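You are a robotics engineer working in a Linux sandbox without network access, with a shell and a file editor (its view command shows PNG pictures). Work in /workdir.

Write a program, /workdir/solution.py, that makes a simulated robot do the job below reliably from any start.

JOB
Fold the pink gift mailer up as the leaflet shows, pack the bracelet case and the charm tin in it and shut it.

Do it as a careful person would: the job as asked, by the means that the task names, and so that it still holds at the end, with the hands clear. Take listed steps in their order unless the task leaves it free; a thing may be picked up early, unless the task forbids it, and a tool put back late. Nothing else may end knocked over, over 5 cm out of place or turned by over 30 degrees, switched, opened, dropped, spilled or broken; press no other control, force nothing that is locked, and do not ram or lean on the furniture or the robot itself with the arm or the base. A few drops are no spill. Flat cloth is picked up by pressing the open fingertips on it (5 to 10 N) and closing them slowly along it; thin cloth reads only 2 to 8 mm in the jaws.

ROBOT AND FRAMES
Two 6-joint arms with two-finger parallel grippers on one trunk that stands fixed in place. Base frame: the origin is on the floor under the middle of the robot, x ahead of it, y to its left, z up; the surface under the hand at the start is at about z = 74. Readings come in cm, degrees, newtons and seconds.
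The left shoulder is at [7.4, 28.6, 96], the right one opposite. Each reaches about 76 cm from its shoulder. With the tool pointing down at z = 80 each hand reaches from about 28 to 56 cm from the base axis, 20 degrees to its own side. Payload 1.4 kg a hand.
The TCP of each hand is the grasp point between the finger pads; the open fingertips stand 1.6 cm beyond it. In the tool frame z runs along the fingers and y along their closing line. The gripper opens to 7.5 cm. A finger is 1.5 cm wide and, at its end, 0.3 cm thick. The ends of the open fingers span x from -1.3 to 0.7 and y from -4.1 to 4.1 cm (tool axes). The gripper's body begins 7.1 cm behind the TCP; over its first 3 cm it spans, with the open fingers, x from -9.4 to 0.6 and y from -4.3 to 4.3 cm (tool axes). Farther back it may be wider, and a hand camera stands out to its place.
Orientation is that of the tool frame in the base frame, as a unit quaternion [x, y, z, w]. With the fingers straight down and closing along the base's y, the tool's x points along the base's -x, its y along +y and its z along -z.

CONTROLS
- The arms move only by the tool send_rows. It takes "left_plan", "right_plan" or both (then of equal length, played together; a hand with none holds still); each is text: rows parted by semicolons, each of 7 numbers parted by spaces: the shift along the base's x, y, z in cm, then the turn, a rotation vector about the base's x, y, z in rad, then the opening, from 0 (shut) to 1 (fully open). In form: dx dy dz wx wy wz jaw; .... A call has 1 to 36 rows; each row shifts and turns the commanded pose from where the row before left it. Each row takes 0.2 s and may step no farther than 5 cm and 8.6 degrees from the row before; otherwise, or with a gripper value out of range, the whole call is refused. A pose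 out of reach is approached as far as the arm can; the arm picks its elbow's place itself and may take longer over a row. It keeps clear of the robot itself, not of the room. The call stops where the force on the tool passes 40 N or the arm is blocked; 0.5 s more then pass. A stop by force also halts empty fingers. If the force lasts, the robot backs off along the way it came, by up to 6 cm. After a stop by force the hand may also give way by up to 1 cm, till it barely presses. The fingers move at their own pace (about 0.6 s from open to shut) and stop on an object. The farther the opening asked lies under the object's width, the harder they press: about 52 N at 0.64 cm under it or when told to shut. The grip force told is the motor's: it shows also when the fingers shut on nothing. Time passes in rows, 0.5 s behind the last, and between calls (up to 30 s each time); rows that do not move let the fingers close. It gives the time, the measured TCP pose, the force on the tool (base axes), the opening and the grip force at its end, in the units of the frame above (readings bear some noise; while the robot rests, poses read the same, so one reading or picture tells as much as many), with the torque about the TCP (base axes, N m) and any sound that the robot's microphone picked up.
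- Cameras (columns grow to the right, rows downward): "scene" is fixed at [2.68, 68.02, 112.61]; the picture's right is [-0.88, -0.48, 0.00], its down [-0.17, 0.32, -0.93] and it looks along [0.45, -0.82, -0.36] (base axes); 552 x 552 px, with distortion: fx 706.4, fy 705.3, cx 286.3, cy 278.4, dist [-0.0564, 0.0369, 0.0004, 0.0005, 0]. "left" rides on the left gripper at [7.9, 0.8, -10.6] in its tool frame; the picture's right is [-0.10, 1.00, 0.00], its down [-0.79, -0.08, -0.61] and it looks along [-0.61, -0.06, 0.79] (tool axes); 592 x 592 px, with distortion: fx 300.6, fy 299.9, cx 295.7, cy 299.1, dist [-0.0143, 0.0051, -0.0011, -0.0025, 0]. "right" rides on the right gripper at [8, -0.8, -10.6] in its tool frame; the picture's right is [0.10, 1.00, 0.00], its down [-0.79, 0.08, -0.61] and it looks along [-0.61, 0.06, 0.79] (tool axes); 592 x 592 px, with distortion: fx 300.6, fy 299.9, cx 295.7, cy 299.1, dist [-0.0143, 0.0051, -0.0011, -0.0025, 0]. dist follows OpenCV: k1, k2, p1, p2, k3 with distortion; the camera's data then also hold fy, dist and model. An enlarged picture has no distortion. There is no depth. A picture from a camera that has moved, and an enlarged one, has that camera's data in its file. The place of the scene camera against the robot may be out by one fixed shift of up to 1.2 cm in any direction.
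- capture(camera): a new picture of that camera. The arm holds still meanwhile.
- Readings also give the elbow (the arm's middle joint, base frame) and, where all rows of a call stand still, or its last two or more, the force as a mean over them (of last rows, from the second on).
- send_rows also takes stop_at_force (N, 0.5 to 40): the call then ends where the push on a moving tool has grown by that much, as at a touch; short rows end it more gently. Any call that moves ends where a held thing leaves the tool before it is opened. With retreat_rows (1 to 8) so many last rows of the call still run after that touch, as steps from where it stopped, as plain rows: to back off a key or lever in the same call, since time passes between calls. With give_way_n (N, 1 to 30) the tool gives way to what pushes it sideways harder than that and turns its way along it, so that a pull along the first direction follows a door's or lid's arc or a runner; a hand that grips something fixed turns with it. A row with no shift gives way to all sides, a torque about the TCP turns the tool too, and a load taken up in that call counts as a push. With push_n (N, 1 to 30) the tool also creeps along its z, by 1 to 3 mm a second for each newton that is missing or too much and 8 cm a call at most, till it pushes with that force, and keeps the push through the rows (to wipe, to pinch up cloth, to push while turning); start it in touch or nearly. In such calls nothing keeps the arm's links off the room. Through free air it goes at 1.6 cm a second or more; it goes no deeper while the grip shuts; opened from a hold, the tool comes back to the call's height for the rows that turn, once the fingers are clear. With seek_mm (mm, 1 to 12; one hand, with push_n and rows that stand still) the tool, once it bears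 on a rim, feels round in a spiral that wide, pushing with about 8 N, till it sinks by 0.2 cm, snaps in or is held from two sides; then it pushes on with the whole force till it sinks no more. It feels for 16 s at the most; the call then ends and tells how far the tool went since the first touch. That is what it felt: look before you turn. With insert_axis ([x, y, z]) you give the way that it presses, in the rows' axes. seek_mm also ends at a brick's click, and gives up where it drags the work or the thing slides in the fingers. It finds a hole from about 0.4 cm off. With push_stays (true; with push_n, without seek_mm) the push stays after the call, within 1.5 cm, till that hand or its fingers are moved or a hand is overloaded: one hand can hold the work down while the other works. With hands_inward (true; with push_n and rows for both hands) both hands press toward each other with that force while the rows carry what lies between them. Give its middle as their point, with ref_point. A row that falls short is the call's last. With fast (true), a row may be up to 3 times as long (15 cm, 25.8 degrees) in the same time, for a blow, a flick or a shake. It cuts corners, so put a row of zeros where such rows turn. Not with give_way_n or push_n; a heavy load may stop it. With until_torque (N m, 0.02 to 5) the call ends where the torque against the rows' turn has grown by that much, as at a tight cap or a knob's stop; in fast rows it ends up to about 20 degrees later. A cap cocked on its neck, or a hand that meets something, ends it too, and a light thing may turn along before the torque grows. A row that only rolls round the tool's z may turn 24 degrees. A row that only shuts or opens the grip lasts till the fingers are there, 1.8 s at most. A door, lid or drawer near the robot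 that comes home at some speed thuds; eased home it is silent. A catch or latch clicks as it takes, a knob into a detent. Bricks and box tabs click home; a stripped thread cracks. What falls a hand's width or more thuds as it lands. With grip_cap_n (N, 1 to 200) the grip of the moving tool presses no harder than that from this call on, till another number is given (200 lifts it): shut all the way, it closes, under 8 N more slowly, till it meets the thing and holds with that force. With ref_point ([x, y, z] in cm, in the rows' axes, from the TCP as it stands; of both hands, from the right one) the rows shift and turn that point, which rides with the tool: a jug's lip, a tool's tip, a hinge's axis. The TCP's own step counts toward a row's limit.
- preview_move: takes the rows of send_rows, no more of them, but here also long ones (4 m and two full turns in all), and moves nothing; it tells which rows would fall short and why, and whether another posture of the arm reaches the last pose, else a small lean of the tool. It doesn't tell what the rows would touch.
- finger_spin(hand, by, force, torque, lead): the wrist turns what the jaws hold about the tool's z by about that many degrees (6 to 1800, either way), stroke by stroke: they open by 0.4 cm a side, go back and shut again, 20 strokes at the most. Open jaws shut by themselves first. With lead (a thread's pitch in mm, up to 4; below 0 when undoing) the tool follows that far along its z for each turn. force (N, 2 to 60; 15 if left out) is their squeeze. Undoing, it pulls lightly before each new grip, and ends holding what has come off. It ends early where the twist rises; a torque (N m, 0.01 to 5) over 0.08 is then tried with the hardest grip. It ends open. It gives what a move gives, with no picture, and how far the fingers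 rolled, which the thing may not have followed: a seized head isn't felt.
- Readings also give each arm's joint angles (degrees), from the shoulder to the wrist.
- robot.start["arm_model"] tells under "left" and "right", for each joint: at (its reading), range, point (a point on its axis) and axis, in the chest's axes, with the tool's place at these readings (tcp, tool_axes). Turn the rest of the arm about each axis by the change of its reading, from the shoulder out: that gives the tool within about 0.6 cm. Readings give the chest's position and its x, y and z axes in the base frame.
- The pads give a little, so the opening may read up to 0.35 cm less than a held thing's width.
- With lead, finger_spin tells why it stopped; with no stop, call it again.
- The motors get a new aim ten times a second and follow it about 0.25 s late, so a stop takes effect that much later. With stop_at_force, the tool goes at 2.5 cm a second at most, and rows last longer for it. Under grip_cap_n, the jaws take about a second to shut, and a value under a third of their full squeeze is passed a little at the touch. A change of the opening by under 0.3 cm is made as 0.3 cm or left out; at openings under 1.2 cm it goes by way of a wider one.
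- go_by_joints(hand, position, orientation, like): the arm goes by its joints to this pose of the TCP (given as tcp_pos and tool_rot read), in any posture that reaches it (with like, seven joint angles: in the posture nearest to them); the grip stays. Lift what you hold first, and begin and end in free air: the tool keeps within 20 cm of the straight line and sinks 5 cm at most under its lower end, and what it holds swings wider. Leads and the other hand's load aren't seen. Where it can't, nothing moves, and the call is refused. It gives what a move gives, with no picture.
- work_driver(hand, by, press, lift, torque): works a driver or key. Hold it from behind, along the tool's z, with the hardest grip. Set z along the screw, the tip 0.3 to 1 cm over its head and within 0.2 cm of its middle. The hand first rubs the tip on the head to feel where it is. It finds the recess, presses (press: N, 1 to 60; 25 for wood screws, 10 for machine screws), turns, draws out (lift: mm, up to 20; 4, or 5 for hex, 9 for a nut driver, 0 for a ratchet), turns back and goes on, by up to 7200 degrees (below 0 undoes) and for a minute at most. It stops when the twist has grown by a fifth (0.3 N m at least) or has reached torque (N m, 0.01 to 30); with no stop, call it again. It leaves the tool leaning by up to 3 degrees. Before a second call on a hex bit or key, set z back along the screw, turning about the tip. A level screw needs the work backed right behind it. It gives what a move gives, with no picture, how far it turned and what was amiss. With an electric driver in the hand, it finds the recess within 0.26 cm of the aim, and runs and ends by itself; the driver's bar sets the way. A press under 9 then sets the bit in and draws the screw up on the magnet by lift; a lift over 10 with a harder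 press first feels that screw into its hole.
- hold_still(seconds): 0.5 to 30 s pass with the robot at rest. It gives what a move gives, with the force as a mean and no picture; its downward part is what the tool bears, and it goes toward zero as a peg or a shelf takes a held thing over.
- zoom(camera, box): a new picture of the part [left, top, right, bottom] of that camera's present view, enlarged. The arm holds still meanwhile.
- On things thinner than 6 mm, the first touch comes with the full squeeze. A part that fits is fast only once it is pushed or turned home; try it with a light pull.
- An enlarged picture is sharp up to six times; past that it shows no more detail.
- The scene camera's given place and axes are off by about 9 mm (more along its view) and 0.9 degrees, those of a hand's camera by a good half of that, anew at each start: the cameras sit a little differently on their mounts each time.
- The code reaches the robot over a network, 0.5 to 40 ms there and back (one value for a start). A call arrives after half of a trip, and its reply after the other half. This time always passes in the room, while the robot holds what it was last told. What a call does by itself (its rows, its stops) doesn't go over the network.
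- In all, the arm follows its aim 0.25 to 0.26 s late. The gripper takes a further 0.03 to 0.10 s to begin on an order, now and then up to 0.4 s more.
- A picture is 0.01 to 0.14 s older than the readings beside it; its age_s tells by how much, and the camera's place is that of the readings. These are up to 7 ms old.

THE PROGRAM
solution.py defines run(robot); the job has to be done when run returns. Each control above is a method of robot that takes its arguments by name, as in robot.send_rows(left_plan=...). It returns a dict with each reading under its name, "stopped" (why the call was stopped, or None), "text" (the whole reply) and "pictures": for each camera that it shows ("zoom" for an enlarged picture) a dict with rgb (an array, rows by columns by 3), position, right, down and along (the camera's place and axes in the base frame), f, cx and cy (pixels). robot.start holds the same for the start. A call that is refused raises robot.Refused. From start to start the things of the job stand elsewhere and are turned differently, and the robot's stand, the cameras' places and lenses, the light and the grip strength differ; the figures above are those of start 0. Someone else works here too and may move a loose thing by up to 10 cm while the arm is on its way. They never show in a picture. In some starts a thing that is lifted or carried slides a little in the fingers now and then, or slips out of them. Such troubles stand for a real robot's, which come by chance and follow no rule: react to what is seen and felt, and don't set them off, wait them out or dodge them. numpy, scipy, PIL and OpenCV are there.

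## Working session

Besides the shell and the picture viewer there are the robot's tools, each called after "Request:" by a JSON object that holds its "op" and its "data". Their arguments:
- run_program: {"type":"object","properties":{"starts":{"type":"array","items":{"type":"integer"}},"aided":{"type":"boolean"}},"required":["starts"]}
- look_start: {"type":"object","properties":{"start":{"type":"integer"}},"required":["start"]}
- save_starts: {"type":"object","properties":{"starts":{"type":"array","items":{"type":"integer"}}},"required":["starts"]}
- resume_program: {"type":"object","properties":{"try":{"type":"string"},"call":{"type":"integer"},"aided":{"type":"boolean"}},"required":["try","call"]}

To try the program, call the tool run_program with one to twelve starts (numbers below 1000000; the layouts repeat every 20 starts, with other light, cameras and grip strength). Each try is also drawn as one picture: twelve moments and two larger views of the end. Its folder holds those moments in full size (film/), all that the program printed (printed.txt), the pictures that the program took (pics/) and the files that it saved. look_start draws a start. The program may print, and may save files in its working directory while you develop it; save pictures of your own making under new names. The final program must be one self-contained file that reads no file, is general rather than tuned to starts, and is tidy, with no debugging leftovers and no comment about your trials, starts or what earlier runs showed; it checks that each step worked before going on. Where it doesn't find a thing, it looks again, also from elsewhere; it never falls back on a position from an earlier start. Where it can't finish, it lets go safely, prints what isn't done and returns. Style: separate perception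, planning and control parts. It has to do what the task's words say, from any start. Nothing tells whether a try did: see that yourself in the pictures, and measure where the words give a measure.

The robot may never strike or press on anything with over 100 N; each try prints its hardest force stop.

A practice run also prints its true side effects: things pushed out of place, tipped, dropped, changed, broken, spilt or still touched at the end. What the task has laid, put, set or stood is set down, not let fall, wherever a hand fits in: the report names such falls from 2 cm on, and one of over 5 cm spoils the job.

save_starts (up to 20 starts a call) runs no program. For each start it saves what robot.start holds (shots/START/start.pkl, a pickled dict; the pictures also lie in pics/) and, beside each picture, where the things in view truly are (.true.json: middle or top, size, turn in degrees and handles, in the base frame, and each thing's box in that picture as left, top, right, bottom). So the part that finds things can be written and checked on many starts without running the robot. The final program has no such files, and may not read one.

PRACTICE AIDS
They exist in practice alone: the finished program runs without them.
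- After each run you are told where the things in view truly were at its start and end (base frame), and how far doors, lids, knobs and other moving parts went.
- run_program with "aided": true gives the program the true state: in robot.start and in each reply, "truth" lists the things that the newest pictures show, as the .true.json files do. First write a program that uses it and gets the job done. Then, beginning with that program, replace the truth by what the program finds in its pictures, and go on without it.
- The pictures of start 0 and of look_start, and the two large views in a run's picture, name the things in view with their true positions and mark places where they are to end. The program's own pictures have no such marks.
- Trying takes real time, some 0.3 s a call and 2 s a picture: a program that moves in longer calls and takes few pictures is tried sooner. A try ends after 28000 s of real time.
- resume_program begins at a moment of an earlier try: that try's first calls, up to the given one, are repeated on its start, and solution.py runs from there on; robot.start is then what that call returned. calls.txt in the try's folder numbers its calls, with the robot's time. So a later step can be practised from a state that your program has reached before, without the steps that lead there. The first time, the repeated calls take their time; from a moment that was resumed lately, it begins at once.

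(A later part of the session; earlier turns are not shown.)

```bash
cd /workdir; cat src/a_head.py src/b_geometry.py src/d_control.py
```

```text
"""Fold a roll-end gift mailer with two arms, pack two things in it and shut it.

Parts: geometry (mailer and arm models), perception (one estimate of the arms'
errors and the mailer's state, fed by pictures), control (moves in true
coordinates) and planning (the folding steps).  Units: cm and degrees.
"""
import re
from collections import Counter
from contextlib import contextmanager, suppress
from functools import cached_property

import cv2
import numpy as np
from scipy.ndimage import grey_dilation, grey_opening, map_coordinates
from scipy.spatial.transform import Rotation

HANDS = ("left", "right")
TABLE = 74.0
EX, EY, EZ = np.eye(3)


class Trouble(Exception):
    """A step cannot be carried out or did not work."""


# =============================================================================
# Geometry
# =============================================================================

def vec(*values):
    return np.array(values, float)


def unit(v):
    return v / (np.linalg.norm(v, axis=-1, keepdims=True) + 1e-12)


def turn(axis, degrees):
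    """Rotation matrix about a unit axis."""
    return cv2.Rodrigues(np.asarray(axis, float) * np.radians(degrees))[0]


def turn_vector(rotation):
    """Rotation vector of a matrix, in radians."""
    return Rotation.from_matrix(rotation).as_rotvec()


def sin(degrees):
    return np.sin(np.radians(degrees))


def cos(degrees):
    return np.cos(np.radians(degrees))


def wrap(degrees, period=360.0):
    return (degrees + period / 2) % period - period / 2


def frame(rotation=None, position=(0, 0, 0)):
    out = np.eye(4)
    if rotation is not None:
        out[:3, :3] = rotation
    out[:3, 3] = position
    return out


def small_frame(shift, degrees, about=np.zeros(3)):
    """A shift and a turn (rotation vector in degrees) about a point."""
    rotation = turn(degrees, 1.0)
    return frame(rotation, about + shift - rotation @ about)


def invert(pose):
    return frame(pose[:3, :3].T, -pose[:3, :3].T @ pose[:3, 3])


def carry(pose, points):
    return np.asarray(points, float) @ pose[:3, :3].T + pose[:3, 3]


def square_up(matrix):
    u, _, vt = np.linalg.svd(matrix)
    return u @ vt


# ---- The mailer --------------------------------------------------------------
# Mailer axes: origin in the middle of the floor panel's thickness, x toward the
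# far side wall, y toward the front wall, z up.  Outlines are those of the flat blank.

CARD = 0.3
SIDE_X, END_Y, WALL, EAR_Y = 8.65, 7.65, 5.72, 7.33
ROLL_Y, INNER_Y, INNER_END = 13.35, 14.02, 19.49
LID_Y, FLAP_Y, FLAP_END, WING_X = -13.37, -27.67, -32.45, 8.2


def both_halves(half):
    return half + [(-x, y) for x, y in reversed(half)]


class Panel:
    def __init__(self, parent, pivot, axis, outline, holes=()):
        self.parent = parent
        self.pivot = vec(*pivot, 0)
        self.axis = np.asarray(axis, float)
        points = np.array(outline, np.float32)
        self.outline = points if cv2.contourArea(points, True) > 0 else points[::-1].copy()
        self.holes = [np.array(h, np.float32) for h in holes]


def make_panels():
    slot = [(3.05, 6.73), (3.05, 7.16), (6.65, 7.16), (6.65, 6.73)]
    panels = {
        "floor": Panel(None, (0, 0), EX, both_halves([(SIDE_X, -END_Y), (SIDE_X, END_Y)]),
                       [slot, [(-x, y) for x, y in reversed(slot)]]),
        "front": Panel("floor", (0, END_Y), EX, both_halves([(8.75, END_Y), (8.75, ROLL_Y)])),
        "roll": Panel("front", (0, ROLL_Y), EX, both_halves([(8.45, ROLL_Y), (8.45, INNER_Y)])),
        "inner": Panel("roll", (0, INNER_Y), EX, both_halves(
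            [(8.45, INNER_Y), (8.2, INNER_END), (6.55, INNER_END), (6.45, 19.79),
             (3.15, 19.79), (3.05, INNER_END)])),
        "back": Panel("floor", (0, -END_Y), -EX, both_halves([(SIDE_X, LID_Y), (SIDE_X, -END_Y)])),
        "lid": Panel("back", (0, LID_Y), -EX, both_halves([(WING_X, FLAP_Y), (WING_X, LID_Y)])),
        "flap": Panel("lid", (0, FLAP_Y), -EX, both_halves([(6.57, FLAP_END), (7.68, FLAP_Y)])),
    }
    ear = [(8.97, EAR_Y), (14.2, EAR_Y), (14.2, 11.3), (13.1, 13.25), (8.97, 13.25)]
    wing = [(WING_X, -26.93), (13.1, -24.97), (13.1, -19.25), (12.2, -17.45), (11.2, -15.95),
            (10.2, -14.8), (9.2, -14.12), (WING_X, -13.9)]
    for name, s in (("far", 1), ("near", -1)):
        side = [(SIDE_X, -EAR_Y), (14.38, -EAR_Y), (14.38, EAR_Y), (SIDE_X, EAR_Y)]
        panels[name + " side"] = Panel("floor", (s * SIDE_X, 0), -s * EY, [(s * x, y) for x, y in side])
        for end, e in (("front", 1), ("back", -1)):
            panels[f"{name} {end} ear"] = Panel(name + " side", (0, e * EAR_Y), e * EX,
                                                [(s * x, e * y) for x, y in ear])
        panels[name + " wing"] = Panel("lid", (s * WING_X, 0), -s * EY, [(s * x, y) for x, y in wing])
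    return panels


PANELS = make_panels()
HINGES = [name for name in PANELS if name != "floor"]
SIDES = {1: "far", -1: "near"}
EARS = [name for name in HINGES if name.endswith("ear")]
TRAY = {"front": 90, "roll": 86, "inner": 94, "far side": 89, "near side": 89, "far front ear": 90, "near front ear": 90}
COVER = {"back": 90, "lid": 90, "flap": 90, "far wing": 90, "near wing": 90}


def hinge_chain(name):
    """The hinges between the floor and a panel."""
    return [] if name == "floor" else hinge_chain(PANELS[name].parent) + [name]


def panel_frames(floor, angles):
    """For each panel, the pose that takes flat-blank points to their folded place."""
    frames = {"floor": floor}
    for name in HINGES:
        panel = PANELS[name]
        frames[name] = frames[panel.parent] @ small_frame(0.0, panel.axis * angles[name], panel.pivot)
    return frames


# ---- The arms ----------------------------------------------------------------

JOINTS = [0, 1, 3, 4, 5, 6]
FINGERS_DOWN = np.diag([-1.0, 1.0, -1.0])
TIP = vec(0.15, 0, 1.6)
GRIPPER = np.array([(x, y, z) for x, z in ((-9.4, -7.1), (0.6, -7.1)) for y in (-4.3, 4.3)] + [(9, 0, -11.5)])
GIRTHS = vec(0.6, 0.6, 0.6, 0.6, 3.0, 0.4, 0.4, 5.0, 5.5, 5.0)      # about those points, the fingertips, forearm and wrist
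LEAST_ELBOW = 26.0  # on a straighter arm the joints' friction reads as a great force
LEVER = 15.0        # the length, in cm, that counts as much as a turn of one radian


def pose_error(goal, pose):
    return np.r_[goal[:3, 3] - pose[:3, 3], LEVER * turn_vector(goal[:3, :3] @ pose[:3, :3].T)]


class Arm:
    """Kinematics of one arm as its motors read it."""

    def __init__(self, model, chest):
        self.rest = np.array(model["at"], float)[JOINTS]
        self.limits = np.array(model["range"], float)[JOINTS]
        self.limits[2, 0] = max(self.limits[2, 0], LEAST_ELBOW)
        self.points = np.array(model["point"], float)[JOINTS] + chest
        self.axes = unit(np.array(model["axis"], float)[JOINTS])
        self.tool = frame(square_up(np.array(model["tool_axes"]).T), np.array(model["tcp"]) + chest)

    def chain(self, joints):
        """The tool's pose, and a point on and the direction of each joint's axis."""
        pose, points, axes = np.eye(4), [], []
        for point, axis, change in zip(self.points, self.axes, joints - self.rest):
            points.append(carry(pose, point))
            axes.append(pose[:3, :3] @ axis)
            pose = pose @ small_frame(0.0, axis * change, point)
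        return pose @ self.tool, np.array(points), np.array(axes)

    def allowed(self, joints):
        return np.clip(joints, self.limits[:, 0] + 1.5, self.limits[:, 1] - 1.5)

    def solve(self, goal, seed, offsets=0.0):
        """The joint angles that bring the tool to a pose, or as near to it as their ranges allow."""
        joints = self.allowed(seed)
        for _ in range(40):
            pose, points, axes = self.chain(joints + offsets)
            miss = pose_error(goal, pose)
            if np.linalg.norm(miss) < 0.01:
                break
            jacobian = np.vstack([np.cross(axes, pose[:3, 3] - points).T, LEVER * axes.T])
            for _ in range(3):
                step = np.degrees(jacobian.T @ np.linalg.solve(jacobian @ jacobian.T + 0.5 * np.eye(6), miss))
                stuck = (self.allowed(joints + step) == joints) & jacobian.any(0)
                if not stuck.any():
                    break
                jacobian[:, stuck] = 0
            joints, before = self.allowed(joints + step * min(1.0, 25 / (np.abs(step).max() + 1e-9))), joints
            if np.abs(joints - before).max() < 0.002:
                break
        return joints

    def gravity(self, joints):
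        """Rough torque of the links' weight on each joint, N m."""
        pose, points, axes = self.chain(joints)
        centres = [(points[1] + points[2]) / 2, (points[2] + points[3]) / 2, points[4],
                   0.7 * points[5] + 0.3 * pose[:3, 3]]
        torque = np.zeros(6)
        for centre, mass, last in zip(centres, (1.5, 1.0, 0.7, 0.9), (2, 3, 4, 6)):
            torque[:last] += (np.cross(centre - points[:last], -0.0981 * mass * EZ) * axes[:last]).sum(1)
        return torque


# =============================================================================
# Control
# =============================================================================

JAW = 7.5
UNREACHED = 20.0
SERVO_GIVE = 1 / vec(5.2, 5.2, 5.2, 0.35, 0.35, 0.35)    # degrees per N m


class Station:
    """A place on a hand's way: the true pose, the opening, and the force exerted at the tool point ref."""

    def __init__(self, pose, jaw=None, push=(0, 0, 0), ref=TIP):
        self.pose, self.jaw, self.push, self.ref = pose, jaw, np.asarray(push, float), np.asarray(ref, float)

    @property
    def point(self):
        return carry(self.pose, self.ref)

    def shifted(self, shift):
        return Station(frame(None, shift) @ self.pose, self.jaw, self.push, self.ref)

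    def toward(self, other, share):
        rotation = turn(np.degrees(turn_vector(other.pose[:3, :3] @ self.pose[:3, :3].T)), share) @ self.pose[:3, :3]
        ref = (1 - share) * self.ref + share * other.ref
        point = (1 - share) * self.point + share * other.point
        return Station(frame(rotation, point - rotation @ ref), (1 - share) * self.jaw + share * other.jaw,
                       (1 - share) * self.push + share * other.push, ref)


class Control:
    """Moves the hands to true poses, by way of the estimate of the arms' errors."""

    def __init__(self, robot):
        self.robot = robot
        self.reading = robot.start
        chest = np.array(robot.start["chest position"], float)
        self.arms = {h: Arm(robot.start["arm_model"][h], chest) for h in HANDS}
        self.estimate = Estimate(self.arms)
        self.sent, self.aimed, self.station = {}, {}, {}
        self.clicked = False
        self.overloads = 0
        self.adrift = set()
        self.room = None
        for hand in HANDS:
            self.rebase(hand, min(JAW, round(self.opening(hand), 1)))

    # ---- readings

    def read_pose(self, hand):
        return frame(Rotation.from_quat(self.reading[hand + "_tool_rot"]).as_matrix(),
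                     self.reading[hand + "_tcp_pos"])

    def joints(self, hand):
        return np.array(self.reading[hand + "_joint angles"], float)[JOINTS]

    def opening(self, hand):
        return self.reading[hand + "_grip_width"]

    def force(self, hand):
        return np.array(self.reading.get(hand + "_mean force", self.reading[hand + "_force"]), float)

    def pose(self, hand):
        """Where the tool truly is."""
        return self.estimate.correction(hand, self.joints(hand)) @ self.read_pose(hand)

    def trail(self, hand):
        """How far the tool is from where it was last sent."""
        station = self.station[hand]
        return carry(self.pose(hand), station.ref) - station.point

    def listen(self):
        self.clicked |= bool(re.search(r"heard:.*click", self.reading["text"]))

    def picture(self, hand, box=None):
        if box is None:
            data = self.robot.capture(camera=hand)["pictures"][hand]
        else:
            data = self.robot.zoom(camera=hand, box=list(box))["pictures"]["zoom"]
        return Picture(data, hand, self.joints(hand), self.read_pose(hand), self.opening(hand))

    # ---- from stations to rows

    def rebase(self, hand, jaw):
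        """Takes the place where the hand stands as the place where it is told to be."""
        self.sent[hand], self.aimed[hand] = self.read_pose(hand), self.joints(hand)
        self.station[hand] = Station(self.pose(hand), jaw)
        self.adrift.add(hand)

    def anchor(self, hand):
        """In free air: tells the arm outright to be where it is, so that later rows start from a known pose."""
        pose, joints, reading = self.read_pose(hand), self.joints(hand), self.reading
        with suppress(self.robot.Refused):
            self.reading = self.robot.go_by_joints(hand=hand, position=reading[hand + "_tcp_pos"],
                                                   orientation=reading[hand + "_tool_rot"], like=reading[hand + "_joint angles"])
            self.listen()
            self.sent[hand], self.aimed[hand] = pose, joints
            self.station[hand] = Station(self.pose(hand), self.station[hand].jaw)
            self.adrift.discard(hand)

    def joints_for(self, hand, station, seed):
        """The joint aims that bring the tool to a station with its force, and the miss."""
        arm = self.arms[hand]
        for _ in range(3):
            offsets, shoulder = self.estimate.arm_errors(hand, seed)
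            goal = invert(shoulder) @ station.pose
            seed, before = arm.solve(goal, seed, offsets), seed
            if np.abs(seed - before).max() < 4:
                break
        pose, points, axes = arm.chain(seed + offsets)
        torque = np.cross(axes, carry(pose, station.ref) - points) @ station.push / 100
        give = torque * (SERVO_GIVE + self.estimate.sag(hand))
        joints = arm.allowed(seed + give)
        return joints, np.linalg.norm(pose_error(goal, arm.chain(joints - give + offsets)[0]))

    def lacks(self, hand, joints, jaw, margin=0.3):
        """How much room the hand and its wrist lack in a posture: from the trunk, and from the stands."""
        pose, arm, _ = self.arms[hand].chain(joints)
        half = (JAW if jaw is None else jaw) / 2 + 0.3
        gripper = carry(pose, np.vstack([GRIPPER, TIP + half * EY, TIP - half * EY]))
        behind = np.r_[np.where(gripper[:, 2] < 91, 18.8, 15.5) - gripper[:, 0], 17 - arm[3:, 0], 0].max()
        if self.room is None:
            return behind, 0
        balls = carry(self.estimate.correction(hand, joints), np.vstack([gripper, 0.3 * arm[2] + 0.7 * arm[3], arm[3:5]]))
        return behind, max(self.room.overlap(balls, GIRTHS) + margin, 0)

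    def crowding(self, hand, station):
        """How much room a hand lacks at a station; a great deal where it cannot get at all."""
        joints, miss = self.joints_for(hand, station, self.arms[hand].rest)
        behind, ahead = self.lacks(hand, joints, station.jaw)
        return UNREACHED + miss + behind if miss > 0.1 or behind > 0 else ahead

    def rows(self, hand, stations, step, exact=True):
        """Stations and joint aims, row by row, along straight lines."""
        out, last, joints = [], self.station[hand], self.aimed[hand]
        for station in stations:
            station = Station(station.pose, last.jaw if station.jaw is None else station.jaw, station.push, station.ref)
            way = np.linalg.norm(carry(last.pose, station.ref) - station.point)
            angle = np.degrees(np.linalg.norm(turn_vector(station.pose[:3, :3] @ last.pose[:3, :3].T)))
            push = np.linalg.norm(station.push - last.push)
            count = int(np.ceil(max(way / step, angle / min(7.0, 2 + 3 * step), push / 8, 1e-6)))
            for k in range(1, count + 1):
                between = last.toward(station, k / count)
                joints, miss = self.joints_for(hand, between, joints)
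                if exact and miss > (0.4 if k == count else 1.2):
                    raise Trouble(f"the {hand} hand cannot reach along its path")
                out.append((between, joints))
            last = station
        return out

    def send(self, rows, **options):
        """Sends rows, each a station and joint aims for one or both hands; returns why they were cut short."""
        plans = {hand: [] for hand in rows[0]}
        for row in rows:
            for hand, (station, joints) in row.items():
                pose, last = self.arms[hand].chain(joints)[0], self.sent[hand]
                numbers = [*(pose[:3, 3] - last[:3, 3]), *turn_vector(pose[:3, :3] @ last[:3, :3].T),
                           np.clip(station.jaw / JAW, 0, 1)]
                plans[hand].append(" ".join(f"{v:.5f}" for v in numbers))
                self.station[hand], self.aimed[hand], self.sent[hand] = station, joints, pose
        try:
            self.reading = self.robot.send_rows(**{hand + "_plan": "; ".join(plan) for hand, plan in plans.items()}, **options)
        except self.robot.Refused as refusal:
            return f"refused ({refusal})"
        self.listen()
        for hand in plans:
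            if any(key.startswith(f"{hand} hand out of reach") for key in self.reading):
                if np.linalg.norm((self.read_pose(hand) - self.sent[hand])[:3, 3]) > 2.5:
                    return f"the {hand} hand cannot follow"
                self.rebase(hand, self.station[hand].jaw)
        return self.reading["stopped"]

    def split(self, rows):
        """The same rows, with more put between those that lie too far apart."""
        out, last = [], dict(self.aimed)
        for row in rows:
            count = 1
            for hand, (_, joints) in row.items():
                step = invert(self.arms[hand].chain(last[hand])[0]) @ self.arms[hand].chain(joints)[0]
                count = max(count, np.linalg.norm(step[:3, 3]) / 4.4, np.degrees(np.linalg.norm(turn_vector(step[:3, :3]))) / 7.6)
            for share in np.linspace(0, 1, int(np.ceil(count)) + 1)[1:]:
                out.append({hand: (station, last[hand] + share * (joints - last[hand]))
                            for hand, (station, joints) in row.items()})
            last.update({hand: joints for hand, (_, joints) in row.items()})
        return out

    def start_afresh(self, fault):
        """After a stop, the arms are told to be where they stand."""
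        for hand in HANDS:
            self.rebase(hand, self.station[hand].jaw)
        self.overloads += "force" in fault

    def play(self, paths, **options):
        """Plays paths for one or both hands, and goes on where card only slipped from between the fingers."""
        length = max(len(path) for path in paths.values())
        rows = self.split([{hand: path[min(k, len(path) - 1)] for hand, path in paths.items()} for k in range(length)])
        slips = 0
        while rows:
            fault = self.send(rows[:36], **options)
            if not fault:
                rows = self.split(rows[36:])
                continue
            self.start_afresh(fault)
            slips += 1
            if "left the tool" not in fault or slips > 6:
                raise Trouble(f"a move was cut short: {fault}")
            stopped_in = re.search(r"row (\d+)", fault)
            done = min(int(stopped_in.group(1)) if stopped_in else 36, len(rows), 36) - 1
            rows = self.split(rows[done:])

    def move(self, hand, *stations, step=3.0, rest=0, exact=True, **options):
        path = self.rows(hand, stations, step, exact)
        self.play({hand: path + path[-1:] * rest}, **options)

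    def settle(self, hand, station, tries=3, within=0.15):
        """Shifts the aim till the tool has caught up with a station that it trails."""
        shift = np.zeros(3)
        for _ in range(tries):
            miss = station.point - carry(self.pose(hand), station.ref)
            if np.linalg.norm(miss) < within:
                break
            shift += np.clip(0.8 * miss, -1, 1)
            self.move(hand, station.shifted(shift), step=1.0)

    def move_both(self, step=3.0, **stations):
        """Moves both hands so that they pass their stations together."""
        for pair in zip(*stations.values()):
            self.play({hand: self.rows(hand, [station], step) for hand, station in zip(stations, pair)})

    def steered(self, hand, joints, most):
        """A posture, shifted by at most so far to where the hand has room."""
        arm, shift = self.arms[hand], 0.0
        pose = arm.chain(joints)[0]
        for _ in range(4):
            behind, ahead = self.lacks(hand, joints, None, margin=2.5)
            if behind == ahead == 0:
                break
            shift = np.clip(shift + (behind or -ahead), -most, most)
            joints = arm.solve(frame(None, shift * EX) @ pose, joints)
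        return joints

    def swing(self, **stations):
        """Takes hands through free air by their joints, steering clear of the trunk and the stands."""
        paths = {}
        for hand, station in stations.items():
            if hand in self.adrift or np.linalg.norm((self.read_pose(hand) - self.sent[hand])[:3, 3]) > 2.5:
                self.anchor(hand)
            start = self.aimed[hand]
            goal, miss = self.joints_for(hand, station, self.arms[hand].rest)
            if miss > 0.3:
                raise Trouble(f"the {hand} hand cannot reach its place")
            station = Station(station.pose, self.station[hand].jaw if station.jaw is None else station.jaw, ref=station.ref)
            count = int(np.ceil(max((np.abs(goal - start) / (3, 3, 4, 5, 5, 5)).max(), 1)))
            paths[hand] = [(station, self.steered(hand, start + (goal - start) * k / count, 1.5 * min(k, count - k)))
                           for k in range(1, count + 1)]
        self.play(paths)

    def grip(self, hand, jaw, rows=5, **options):
        now = self.station[hand]
        self.play({hand: [(Station(now.pose, jaw, now.push, now.ref), self.aimed[hand])] * rows}, **options)

    def wait(self, seconds):
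        self.reading = self.robot.hold_still(seconds=seconds)
        self.listen()
        if fault := self.reading["stopped"]:
            self.start_afresh(fault)
            raise Trouble(f"a wait was cut short: {fault}")

    def feel_down(self, hand, station, start):
        """Lowers the tool, from so far over a station, till it touches; returns how far over it the tool then is."""
        for lift in np.arange(start, -2.0, -0.3):
            self.move(hand, station.shifted(lift * EZ), step=1.0)
            if self.force(hand)[2] > 9:
                return carry(self.pose(hand), station.ref)[2] - station.point[2]
        raise Trouble(f"the {hand} hand finds nothing to press on")

    def bear_down(self, hand, station, start=0.5):
        """Sets the tool down by feel and presses with a station's push; returns how far that lifts the aim."""
        lift = self.feel_down(hand, Station(station.pose, station.jaw, ref=station.ref), start) + 0.2
        for _ in range(6):
            self.move(hand, station.shifted(lift * EZ), step=1.0, rest=1)
            excess = self.force(hand)[2] + station.push[2]
            if abs(excess) < 2.5:
                break
            lift += np.clip(0.035 * excess, -0.5, 0.5)
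        return lift

    def press_along(self, hand, stations, lift, chunk=3, **options):
        """Follows stations that press down, keeping their push by feel; returns the last lift of the aim."""
        for first in range(0, len(stations), chunk):
            part = stations[first:first + chunk]
            self.move(hand, *[station.shifted(lift * EZ) for station in part], step=0.8, **options)
            lift += np.clip((self.force(hand)[2] + part[-1].push[2]) / 35, -0.3, 0.4)
        return lift
```

```bash
cd /workdir; cat src/f_packing.py src/g_job.py
```

```text
CARRY_HEIGHT = 8.8
GENTLE_GRIP = 24        # newtons; the full squeeze would crush a thing


class Packer(Folder):
    """Sliding things and the mailer about on the table, and packing."""

    def in_mailer(self, points, mailer=None):
        """Places on the table in the mailer's axes."""
        x, y, yaw = self.pose if mailer is None else mailer
        return (np.asarray(points) - (x, y)) @ turn(EZ, yaw)[:2, :2]

    def shoulder_bearing(self, hand, place):
        dx, dy = self.control.arms[hand].points[0][:2] - place
        return np.degrees(np.arctan2(dy, dx))

    def obstacles(self, besides=None):
        """Points on all that a hand has to keep clear of while it handles one thing."""
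        card = surface_points(self.estimate.frames(), 0.5)
        others = [np.c_[thing.corners(*seen), np.full(len(thing.outline), TABLE + thing.height)]
                  for thing, seen in self.sightings.items() if thing is not besides]
        return np.vstack([card[card[:, 2] > TABLE + 0.8], *others])

    def first_possible(self, hand, choices, obstacles, least=0.0):
        """The first of (choice, stations) whose stations are all within reach and clear, else the one that lacks least."""
        best = None
        for choice, stations in choices:
            if not any(touches(station, obstacles) for station in stations):
                lack = max(self.control.crowding(hand, station) for station in stations)
                if lack == 0:
                    return choice
                if lack < least:
                    best, least = choice, lack
        return best

    def base_height(self, place):
        """The height of what a thing lies on."""
        card = surface_points(self.estimate.frames(), 0.5)
        return CARD * (np.linalg.norm(card - (*place, TABLE), axis=1).min() < 1.0)

    def find_thing(self, thing):
        """Looks at a thing from close by; where it has gone, looks about for it."""
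        hand = thing.hand
        self.park(OTHER[hand])
        self.rise(hand)
        for _ in range(3):
            if thing in self.sightings:
                place = self.sightings[thing][0]
                bearing = self.shoulder_bearing(hand, place)
                for swerve in (0, -OWN[hand] * 50):
                    views = [on_table((*place, 1), bearing + 180 + swerve, lean, bearing, JAW, ref=SIGHT) for lean in range(0, 60, 8)]
                    view = self.first_possible(hand, [(view, [view]) for view in views], self.obstacles(thing))
                    pictures = [self.picture_from(hand, view)] if view else []
                    self.room.see_table(self.estimate.views(pictures))
                    if view and self.note_things(pictures, [thing]):
                        if np.linalg.norm(self.sightings[thing][0] - place) < 4:
                            return self.sightings[thing]
                        break
                else:
                    del self.sightings[thing]
            else:
                self.note_things(self.pictures_of_table(), [thing])
        raise Trouble(f"the {thing.name} is not to be seen")

    def slide_thing(self, thing, goal):
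        """Draws a thing over the table with a fingertip on its top."""
        hand, (place, _) = thing.hand, self.sightings[thing]
        bearing, top = self.shoulder_bearing(hand, place), thing.height + self.base_height(place)
        ahead = 0.3 * thing.width / 2 * unit(goal - place)

        def press(spot, height, grip, push=(0, 0, 0)):
            return on_table((*spot + ahead, top + height), *grip, 0, push)

        grips = [(bearing + 180, lean, bearing) for lean in (0, 10, 20, 30)]
        grips += [(bearing + OWN[hand] * 90, lean, bearing) for lean in (0, 20, 38, 46, 54)]
        grips += [(-OWN[hand] * heading, lean, 0) for lean in (0, 12, 24, 36) for heading in (90, 45)]
        grip = self.first_possible(hand, [(grip, [press(spot, height, grip) for spot in (place, goal) for height in (-1, 5)])
                                          for grip in grips], self.obstacles(thing), 2.0)
        if grip is None:
            raise Trouble(f"the {thing.name} is out of reach")
        self.come_over(hand, press(place, 5, grip), max(self.travel_height(), TABLE + 7))
        self.control.move(hand, press(place, 1.5, grip), grip_cap_n=200)
        self.control.settle(hand, press(place, 1.5, grip), tries=1, within=0.4)
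        lift = self.control.bear_down(hand, press(place, 0, grip, (0, 0, -12)), 0.9)
        shares = np.linspace(0, 1, 2 + int(np.linalg.norm(goal - place) / 2))[1:]
        drag = (*4 * unit(goal - place), -12)
        self.control.press_along(hand, [press(place + share * (goal - place), 0, grip, drag) for share in shares], lift, chunk=2)
        self.control.move(hand, press(goal, 0.8, grip), press(goal, 5, grip), step=1)
        self.sightings[thing] = (goal, self.sightings[thing][1])

    def in_the_way(self, thing, place, goal):
        """Whether a thing would meet the mailer on its way to a pose, or the hands that work at its ends there."""
        card = surface_points(panel_frames(np.eye(4), self.estimate.angles), 1.0)[:, :2]
        swept = min(np.linalg.norm(card - self.in_mailer(place, self.pose + share * (goal - self.pose)), axis=1).min()
                    - (2.5 if share > 0.5 else 5 * share) for share in np.linspace(0.1, 1, 10))
        u, v = self.in_mailer(place, goal)
        return swept < thing.radius or (abs(u) < 5 + thing.radius and -37 - thing.radius < v < 24 + thing.radius)

    def clear_way(self, goal):
        for thing in THINGS:
            for _ in range(3):
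                if thing not in self.sightings or self.packed(thing) or not self.in_the_way(thing, self.sightings[thing][0], goal):
                    break
                place = spot = self.find_thing(thing)[0]
                outward = vec(0, np.sign(place[1] - goal[1] + 6))
                while self.in_the_way(thing, spot, goal):
                    spot = spot + outward
                if spot is not place:
                    self.slide_thing(thing, spot + 2 * outward)
                    self.find_thing(thing)

    def slide_mailer(self, goal):
        """Draws the mailer over the table with a fingertip near a corner of its floor and one near a corner of its lid."""
        start, control, force = self.pose, self.control, 12
        corners = {"left": ((6.8, 5.8), (-6.8, 5.8), (5, 3.5), (-5, 3.5), (4, 1), (-4, 1), (0, 0)),
                   "right": ((-6.5, -25.8), (6.5, -25.8), (-4, -24), (4, -24), (0, -19))}

        def press(hand, share, height, grip, push=0):
            (spot, heading, lean), s = grip, OWN[hand]
            point, here, there = (self.at((*spot, 0), 0, mailer=start + part * (goal - start)).point[:2] for part in (share, 0, 1))
            way = unit(there - here) * min(4 * share, np.linalg.norm(there - here), 1)
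            creep = 0.12 * (point - here) + 0.5 * way
            return on_table((*point + creep, CARD + height), -s * heading, lean, s * (180 - heading), 0, push * vec(*0.45 * way, -1))

        grips, lifts, walls = {}, {}, self.obstacles()
        slip = min(1.5 / (np.linalg.norm(goal[:2] - start[:2]) + 0.1), 0.5)
        for hand in HANDS:
            choices = [(spot, heading, lean) for spot in corners[hand] for lean in (16, 8, 24) for heading in (70, 90, 50, 110)]
            grips[hand] = self.first_possible(hand, (
                (grip, [press(hand, share, height, grip, push) for share in (0, 1) for height, push in ((0, force), (7, 0))])
                for grip in choices if not any(touches(press(hand, share, 0, grip), walls, margin=1.0) for share in (0, slip))),
                walls[:0], 1.5)
            if grips[hand] is None:
                raise Trouble("the mailer is out of reach")
        self.park("right")
        for hand, grip in grips.items():
            self.come_over(hand, press(hand, 0, 4, grip), max(self.travel_height(), TABLE + 5))
            control.move(hand, press(hand, 0, 1.6, grip))
            control.settle(hand, press(hand, 0, 1.6, grip), tries=1)
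            lifts[hand] = control.bear_down(hand, press(hand, 0, 0, grip, force), 1.0)
        count = 3 + int(max(np.abs(goal - start) / (2, 2, 5)))
        for share in np.linspace(0, 1, count)[1:]:
            control.move_both(step=0.6, **{hand: [press(hand, share, lifts[hand], grip, force)] for hand, grip in grips.items()})
            for hand in HANDS:
                lifts[hand] += np.clip((control.force(hand)[2] - force) / 35, -0.3, 0.4)
        control.move_both(step=1, **{hand: [press(hand, 1, height, grip) for height in (1, 4)] for hand, grip in grips.items()})
        self.estimate.place(goal, 1.5, 5)

    def holds(self, thing):
        return abs(self.control.opening(thing.hand) - thing.width + 0.15) < 0.6

    def packed(self, thing):
        """Whether a thing lies within the tray, clear of where the wings and the flap go."""
        if thing not in self.sightings:
            return False
        u, v = self.in_mailer(thing.corners(*self.sightings[thing])).T
        return np.abs(u).max() < 7.3 and np.abs(v + 0.2).max() < 5.8

    def room_for(self, thing):
        """The best place for a thing in the tray (mailer axes)."""
        if thing is CASE or not self.packed(CASE):
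            return vec(2.8, -0.2) if thing is CASE else vec(-3.7, -0.2)
        case = self.in_mailer(CASE.corners(*self.sightings[CASE])).astype(np.float32)
        spots = [(u, v) for u in np.arange(-4.2, 4.3, 0.6) for v in np.arange(-2.6, 2.3, 0.6)]
        return vec(*max(spots, key=lambda s: min(-cv2.pointPolygonTest(case, s, True), 3.8) - 0.05 * np.hypot(*s)))

    def plan_carry(self, thing):
        """Heading of the pick, lean, and heading of the put; None if the thing cannot be taken where it lies."""
        hand, (place, yaw), spot = thing.hand, self.sightings[thing], self.room_for(thing)
        facing = self.shoulder_bearing(hand, place) + 180
        if thing is CASE:
            picks, puts, leans = (facing + wrap(yaw - facing, 180), facing + wrap(yaw - facing, 180) + 180), (90,), (22, 28, 14, 5)
        else:
            picks, puts, leans = facing + vec(0, -30, 30, -60, 60, -90), (0, -90, -45, 45), (12, 22, 0)
        low = 0.6 + self.base_height(place)
        return self.first_possible(hand, (
            ((pick, lean, put), [on_table((*place, z), pick, lean, pick + 180, JAW) for z in (low, 3.5, 6.5, 9)]
             + [self.at((*spot, z), put, lean, put + 180, thing.width + 0.8) for z in (0.9, 9)])
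            for lean in leans for pick in picks for put in puts), self.obstacles(thing))

    def take(self, thing, heading, lean):
        """Grips a thing low by its sides; says whether that worked."""
        hand, control, (place, yaw) = thing.hand, self.control, self.sightings[thing]
        self.come_over(hand, on_table((*place, 9), heading, lean, heading + 180, JAW), max(self.travel_height(), TABLE + 9))
        control.move(hand, on_table((*place, 5.5), heading, lean, heading + 180, JAW), grip_cap_n=200)
        if self.note_things([control.picture(hand)], [thing]):
            if np.linalg.norm(self.sightings[thing][0] - place) > 1.5:
                return False
            heading += wrap(self.sightings[thing][1] - yaw, 180) * (thing is CASE)
            place = self.sightings[thing][0]
        low = on_table((*place, 0.4 + 0.01 * lean + self.base_height(place)), heading, lean, heading + 180, JAW)
        control.move(hand, low.shifted(2.5 * EZ))
        control.settle(hand, low.shifted(2.5 * EZ), tries=1, within=0.3)
        control.move(hand, control.station[hand].shifted(-2.5 * EZ), step=1)
        if carry(control.pose(hand), TIP)[2] < low.point[2] + 0.9:
            control.settle(hand, low)
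            control.grip(hand, 0, rows=7, grip_cap_n=GENTLE_GRIP)
        if not self.holds(thing):
            self.let_go(hand, JAW)
        return self.holds(thing)

    def carry_in(self, thing, heading, lean):
        """Sets the thing in the hand down in the tray; goes no farther with it once it has slipped out."""
        hand, control, spot = thing.hand, self.control, self.room_for(thing)

        def over(z):
            return self.at((*spot, z), heading, lean, heading + 180, 0)

        control.move(hand, control.station[hand].shifted((TABLE + CARRY_HEIGHT - control.station[hand].point[2]) * EZ), step=2)
        if self.holds(thing):
            control.swing(**{hand: over(CARRY_HEIGHT)})
        if self.holds(thing):
            control.settle(hand, over(CARRY_HEIGHT))
            control.move(hand, control.station[hand].shifted((2.5 - CARRY_HEIGHT) * EZ), step=2)
        if self.holds(thing):
            control.move(hand, over(0.75 + 0.01 * lean), step=0.6)
            control.settle(hand, over(0.75 + 0.01 * lean))
            self.sightings[thing] = (over(0).point[:2], self.pose[2] + heading)
        control.grip(hand, thing.width + 0.8, rows=4)
        self.rise(hand)

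    def pack(self, thing):
        """Carries a thing into the tray, or first draws it to where it can be taken."""
        hand, control = thing.hand, self.control
        place, _ = self.find_thing(thing)
        if self.packed(thing):
            return
        plan = self.plan_carry(thing)
        if plan is None:
            handy = vec(max(36, self.room.edge + 8), OWN[hand] * np.clip(abs(place[1]), 38, 44))
            self.slide_thing(thing, place + np.clip(handy - place, -16, 16))
            return
        pick, lean, put = plan
        if not self.take(thing, pick, lean):
            return
        taken_at = control.station[hand]
        with self.checked(hand, 0):
            try:
                self.carry_in(thing, put, lean)
            except Trouble:
                if self.holds(thing):
                    self.come_over(hand, taken_at, TABLE + CARRY_HEIGHT)
                    control.move(hand, taken_at, step=1.5)
                raise
        self.find_thing(thing)


MOST_TRIES = 10
LOCK = "roll the front wall and lock its tabs"
BENT_COVER = {"back": (46, 94), "lid": (36, 94), "flap": (50, 100), "far wing": (76, 100), "near wing": (76, 100)}


class Job(Packer):
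    """The order of the work: each step is chosen by what the last look showed."""

    def __init__(self, robot):
        super().__init__(robot)
        self.overbend = {}
        self.tries = Counter()
        self.passed = set()
        self.calibrated = self.seated = self.pressed = False

    def bring_mailer(self, left=(), right=()):
        """Slides the mailer square to the robot, to where each hand reaches some places and the stands leave room."""
        card = surface_points(panel_frames(frame(None, TABLE * EZ), self.estimate.angles), 1.0)

        def fault(pose, margin):
            x, y, yaw = pose
            lacks = [self.room.edge + 8.5 - x, self.room.overlap(carry(frame(turn(EZ, yaw), (x, y, 0)), card)) + 0.8]
            crowding = [self.control.crowding(hand, self.at(*place, mailer=pose + (shift, 0, 0)))
                        for hand, places in zip(HANDS, (left, right)) for place in places for shift in (-margin, margin)]
            return max(0, max(lacks) + margin, *crowding) + (abs(yaw) > 4 or not 3.5 < y < 14)

        if fault(self.pose, 0.3) == 0:
            return
        goal = min((vec(x, y, 0) for x in np.arange(27, 44) for y in (6, 9, 12)),
                   key=lambda pose: 10 * fault(pose, 1.3) + abs(pose[0] - 38.5) + 0.5 * pose[1])
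        for _ in range(3):
            if fault(self.pose, 0.3) <= fault(goal, 0.9) or (np.abs(self.pose - goal) < (0.6, 1.5, 2)).all():
                break
            self.clear_way(goal)
            with self.checked("left", -3, self.standing(*EARS)):
                self.slide_mailer(goal)

    def bring_side(self, side):
        self.bring_mailer(left=[((side * 11.5, 4, 0.5), -90, 4.5, 90 - side * 90, JAW, (0, 0, -28)),
                                ((side * 15.9, 5.5, 0.6), -90, 22, 90 + 5 * side, 0)],
                          right=[((0, -6, 0), 70, 25, -100, 0)])

    def bring_wing(self, side):
        self.bring_mailer(left=[((0, -17, 0), -90, 38, 90, 0)],
                          right=[((side * 10.3, -22, 0.5), 90, 4.5, 90 - side * 90, JAW, (0, 0, -28)),
                                 ((side * 14.6, -23.5, 0.6), 90, 36, -90, 0)])

    def bring_ear(self, side, end, start):
        sweeper, holder = HANDS[::end]
        point, *bearing = self.at_ear(side, end, start, 0, EAR_BERTH)
        self.bring_mailer(**{sweeper: [(point + lift * EZ, *bearing) for lift in (0, 6.5)],
                             holder: [((side * 9.2 * (not self.locked), -end * 4.4, 4.0), end * 90, 35, -end * 90, 4)]})

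    def bring_front(self):
        self.bring_mailer(left=[((0, 21.5, z), 0, 48, 90, 0) for z in (0.5, 9)] + [((0, 7.3, 1.6), 0)],
                          right=[((-9.3, -1.8, 1.3), 90, 30, -90, 4), ((-4.4, 7, 6.3), -25, 66, -105, 0, (0, -3, -29), FLANK)])

    def bring_lid(self):
        self.bring_mailer(left=[((0, 7.3, 3.8), 0)],
                          right=[((0, -29, 2.3), 0, 90 - self.angle("flap"), -90, 3), ((0, -21, 16.5), 0, -16, -90, 3)])

    def bend_for(self, hinge, rest, most):
        """How far to bend a crease for it to rest at an angle; farther each time it has come back short."""
        if hinge in self.overbend:
            self.overbend[hinge] += np.clip((rest - self.angle(hinge)) / 0.657, 3, 8) * (self.angle(hinge) > rest - 20)
        return int(min(self.overbend.setdefault(hinge, 10 + rest / 0.657), most))

    def push_for(self, hinge):
        """How hard to bear on a panel's edge; harder each time it has slipped away."""
        return min(6 + 1.5 * self.tries[f"fold the {hinge}"], 12)

    def set_out(self):
        self.calibrate()
        self.bring_side(1)
        self.calibrate()
        self.calibrated = True

    def lift_inner(self):
        with self.checked("left", 6, {"inner": (0, 24)}):
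            self.park("right")
            self.lift_edge("left", Crease(0, INNER_Y, 90, 5.47), 0)

    def fold_side(self, side):
        hinge = SIDES[side] + " side"
        self.bring_side(side)
        if self.angle(hinge) < 5:
            with self.checked("left", 0, {hinge: (0, 24)}, side):
                self.park("right")
                self.lift_edge("left", Crease(side * SIDE_X, 4, 90 - side * 90, 5.73), -90)
        if self.angle(hinge) >= 5:
            with self.checked("left", 0, {hinge: (0, 100)}, side):
                self.come_over("left", self.at((side * 15, 6, 3), -90, 22, 90, 0))
                self.hold_down("right", 0, -6, 70, 25, -100)
                self.fold_over("left", Crease(side * SIDE_X, 5.5, 90 - side * 90, 5.73), -90, 22, 90 + 5 * side,
                               min(self.angle(hinge), 55), self.bend_for(hinge, 83, 150), self.push_for(hinge))

    def fold_ear(self, side, end):
        hinge = f"{SIDES[side]} {'front' if end > 0 else 'back'} ear"
        sweeper, holder = HANDS[::end]
        start = (self.angle(hinge) - 12) * (abs(self.angle(hinge)) > 12)
        stop = self.bend_for(hinge, 91 if end > 0 else 96, 162)
        self.bring_ear(side, end, start)
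        brushed = self.standing(*[name for name in HINGES if SIDES[side] + " side" in hinge_chain(name)])
        with self.checked(sweeper, end * 4, brushed | {hinge: (-100, 104)}, side):
            self.come_over(sweeper, self.at((side * 11, end * 13, 9), -end * 90, 35, end * 90, 0))
            if self.locked:
                self.pinch_front()
            else:
                self.grip_side(holder, side, -end * 4.4)
            self.sweep_ear(sweeper, side, end, start, stop)
            self.rise(sweeper)
            self.let_go(holder)

    def fold_front(self):
        self.bring_front()
        if any(self.short_of(name + " front ear", 81) for name in SIDES.values()):
            return
        with self.guarded():
            if not self.locked:
                self.roll_front()
                self.work_wall_down()
            if self.locked or self.control.clicked:
                self.park("right")
                self.press_front(7.6, 8.1, 7.2)
                self.seated = self.control.clicked or self.tries[LOCK] > 3
        if self.control.clicked or self.seated:
            self.fix(TRAY)
        else:
            self.fixed, self.hoped = set(), TRAY
            self.estimate.expect("front", 52, 4)
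            self.look("left", 6, self.standing(*EARS) | {"front": (0, 70), "roll": (0, 60), "inner": (6, 90)})
        self.look("right", -3, {name + " back ear": (50, 110) for name in SIDES.values()})

    def fold_wing(self, side):
        hinge = SIDES[side] + " wing"
        self.bring_wing(side)
        if self.angle(hinge) < 5:
            with self.checked("right", -18, {hinge: (0, 24)}, side):
                self.park("left")
                self.lift_edge("right", Crease(side * WING_X, -22, 90 - side * 90, 4.9), 90)
        if self.angle(hinge) >= 5:
            with self.checked("right", -18, {hinge: (0, 102)}, side):
                self.come_over("right", self.at((side * 14, -23.5, 3), 90, 36, -90, 0))
                self.hold_down("left", 0, -17, -90, 38, 90)
                self.fold_over("right", Crease(side * WING_X, -23.5, 90 - side * 90, 4.9), 90, 36, -90,
                               min(self.angle(hinge), 55), self.bend_for(hinge, 93, 165), self.push_for(hinge))

    def fold_flap(self):
        crease = Crease(0, FLAP_Y, -90, 4.78)
        if self.angle("flap") < 5:
            with self.checked("right", -24, {"flap": (0, 24)}):
                self.park("left")
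                self.lift_edge("right", crease, 0)
        if self.angle("flap") >= 5:
            with self.checked("right", -24, {"flap": (0, 100)}):
                self.come_over("right", self.at((0, -33, 3), 0, 25, -90, 0))
                self.hold_down("left", 0, -17, -90, 38, 90)
                self.fold_over("right", crease, 0, 25, -90, min(self.angle("flap"), 55),
                               self.bend_for("flap", 65, 130), self.push_for("flap"))

    def fill(self, thing):
        if not any(self.packed(other) for other in THINGS):
            self.bring_lid()
        self.pack(thing)

    def shut(self):
        held = self.pose
        with self.checked("left", 0):
            self.park("right")
            self.pinch_front()
            if self.lid_lies():
                self.lift_lid()
                self.look("right", -17, {"back": (0, 28), "lid": (-4, 20), "flap": (40, 84)}, alone=False)
            if self.lid_lies():
                raise Trouble("the lid did not stay up")
            if self.angle("lid") < 30:
                self.unsure.update(BENT_COVER | {"back": (10, 94), "lid": (0, 94)})
                self.raise_back()
                self.bend_lid(held)
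            else:
                self.catch_lid(held)
            self.unsure.update(BENT_COVER)
            self.tuck_flap(held)
            for hinge, angle in COVER.items():
                self.estimate.expect(hinge, angle, 3)
            self.hoped = COVER

    def press_shut(self):
        """Seats the front wall once more and makes the lid lie flush, with its flap and wings all in."""
        with self.checked("left", 0, BENT_COVER):
            self.fixed, self.hoped = self.fixed - set(COVER), COVER
            self.park("right")
            self.press_front(7.1, 7.5)
            self.level_lid()
            self.pressed = True

    def short_of(self, hinge, angle):
        """Whether a crease needs more folding; a little less will do once it has passed, or been tried three times."""
        slack = max(4 * ((hinge, angle) in self.passed), 3 * (self.tries[f"fold the {hinge}"] - 2))
        if self.loose(hinge) and self.angle(hinge) < angle - slack:
            return True
        self.passed.add((hinge, angle))
        return False

    def next_step(self):
        """The first step of the leaflet that is not done, as its name and how to do it; None at the end."""
        if self.room is None:
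            return "find the blank", self.survey
        if self.lost:
            return "find the mailer again", self.find_mailer
        if not self.calibrated:
            return "lay out the blank", self.set_out
        if not self.locked and self.angle("inner") < 4:
            return "lift the inner wall", self.lift_inner
        for side, name in SIDES.items():
            if self.short_of(name + " side", 72):
                return f"fold the {name} side", lambda: self.fold_side(side)
        if self.angle("back") < 30:
            for side, name in reversed(SIDES.items()):
                for end, word, least in ((1, "front", 81), (-1, "back", 89 if self.seated else 70)):
                    if self.short_of(f"{name} {word} ear", least):
                        return f"fold the {name} {word} ear", lambda: self.fold_ear(side, end)
            if not self.seated:
                return LOCK, self.fold_front
            for side, name in SIDES.items():
                if self.short_of(name + " wing", 88):
                    return f"fold the {name} wing", lambda: self.fold_wing(side)
            if self.short_of("flap", 54):
                return "fold the flap", self.fold_flap
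            for thing in THINGS:
                if not self.packed(thing):
                    return f"pack the {thing.name}", lambda: self.fill(thing)
        if self.angle("back") + self.angle("lid") < 150:
            return "shut the lid", self.shut
        return None if self.closed and self.pressed else ("press the lid home", self.press_shut)

    def work(self):
        """Does step after step; returns the name of the one at which it had to give up, if any."""
        while step := self.next_step():
            name, do = step
            self.tries[name] += 1
            if self.tries[name] > MOST_TRIES:
                return name
            try:
                do()
            except Trouble as trouble:
                print(f"Could not {name}: {trouble}.")
                self.back_off()
                self.lost = True
        return None


def run(robot):
    job = Job(robot)
    undone = job.work()
    with suppress(Trouble):
        job.park(*HANDS)
    print(f"Not done: {undone}, and the steps after it." if undone else "The mailer is folded, packed and shut.")
```

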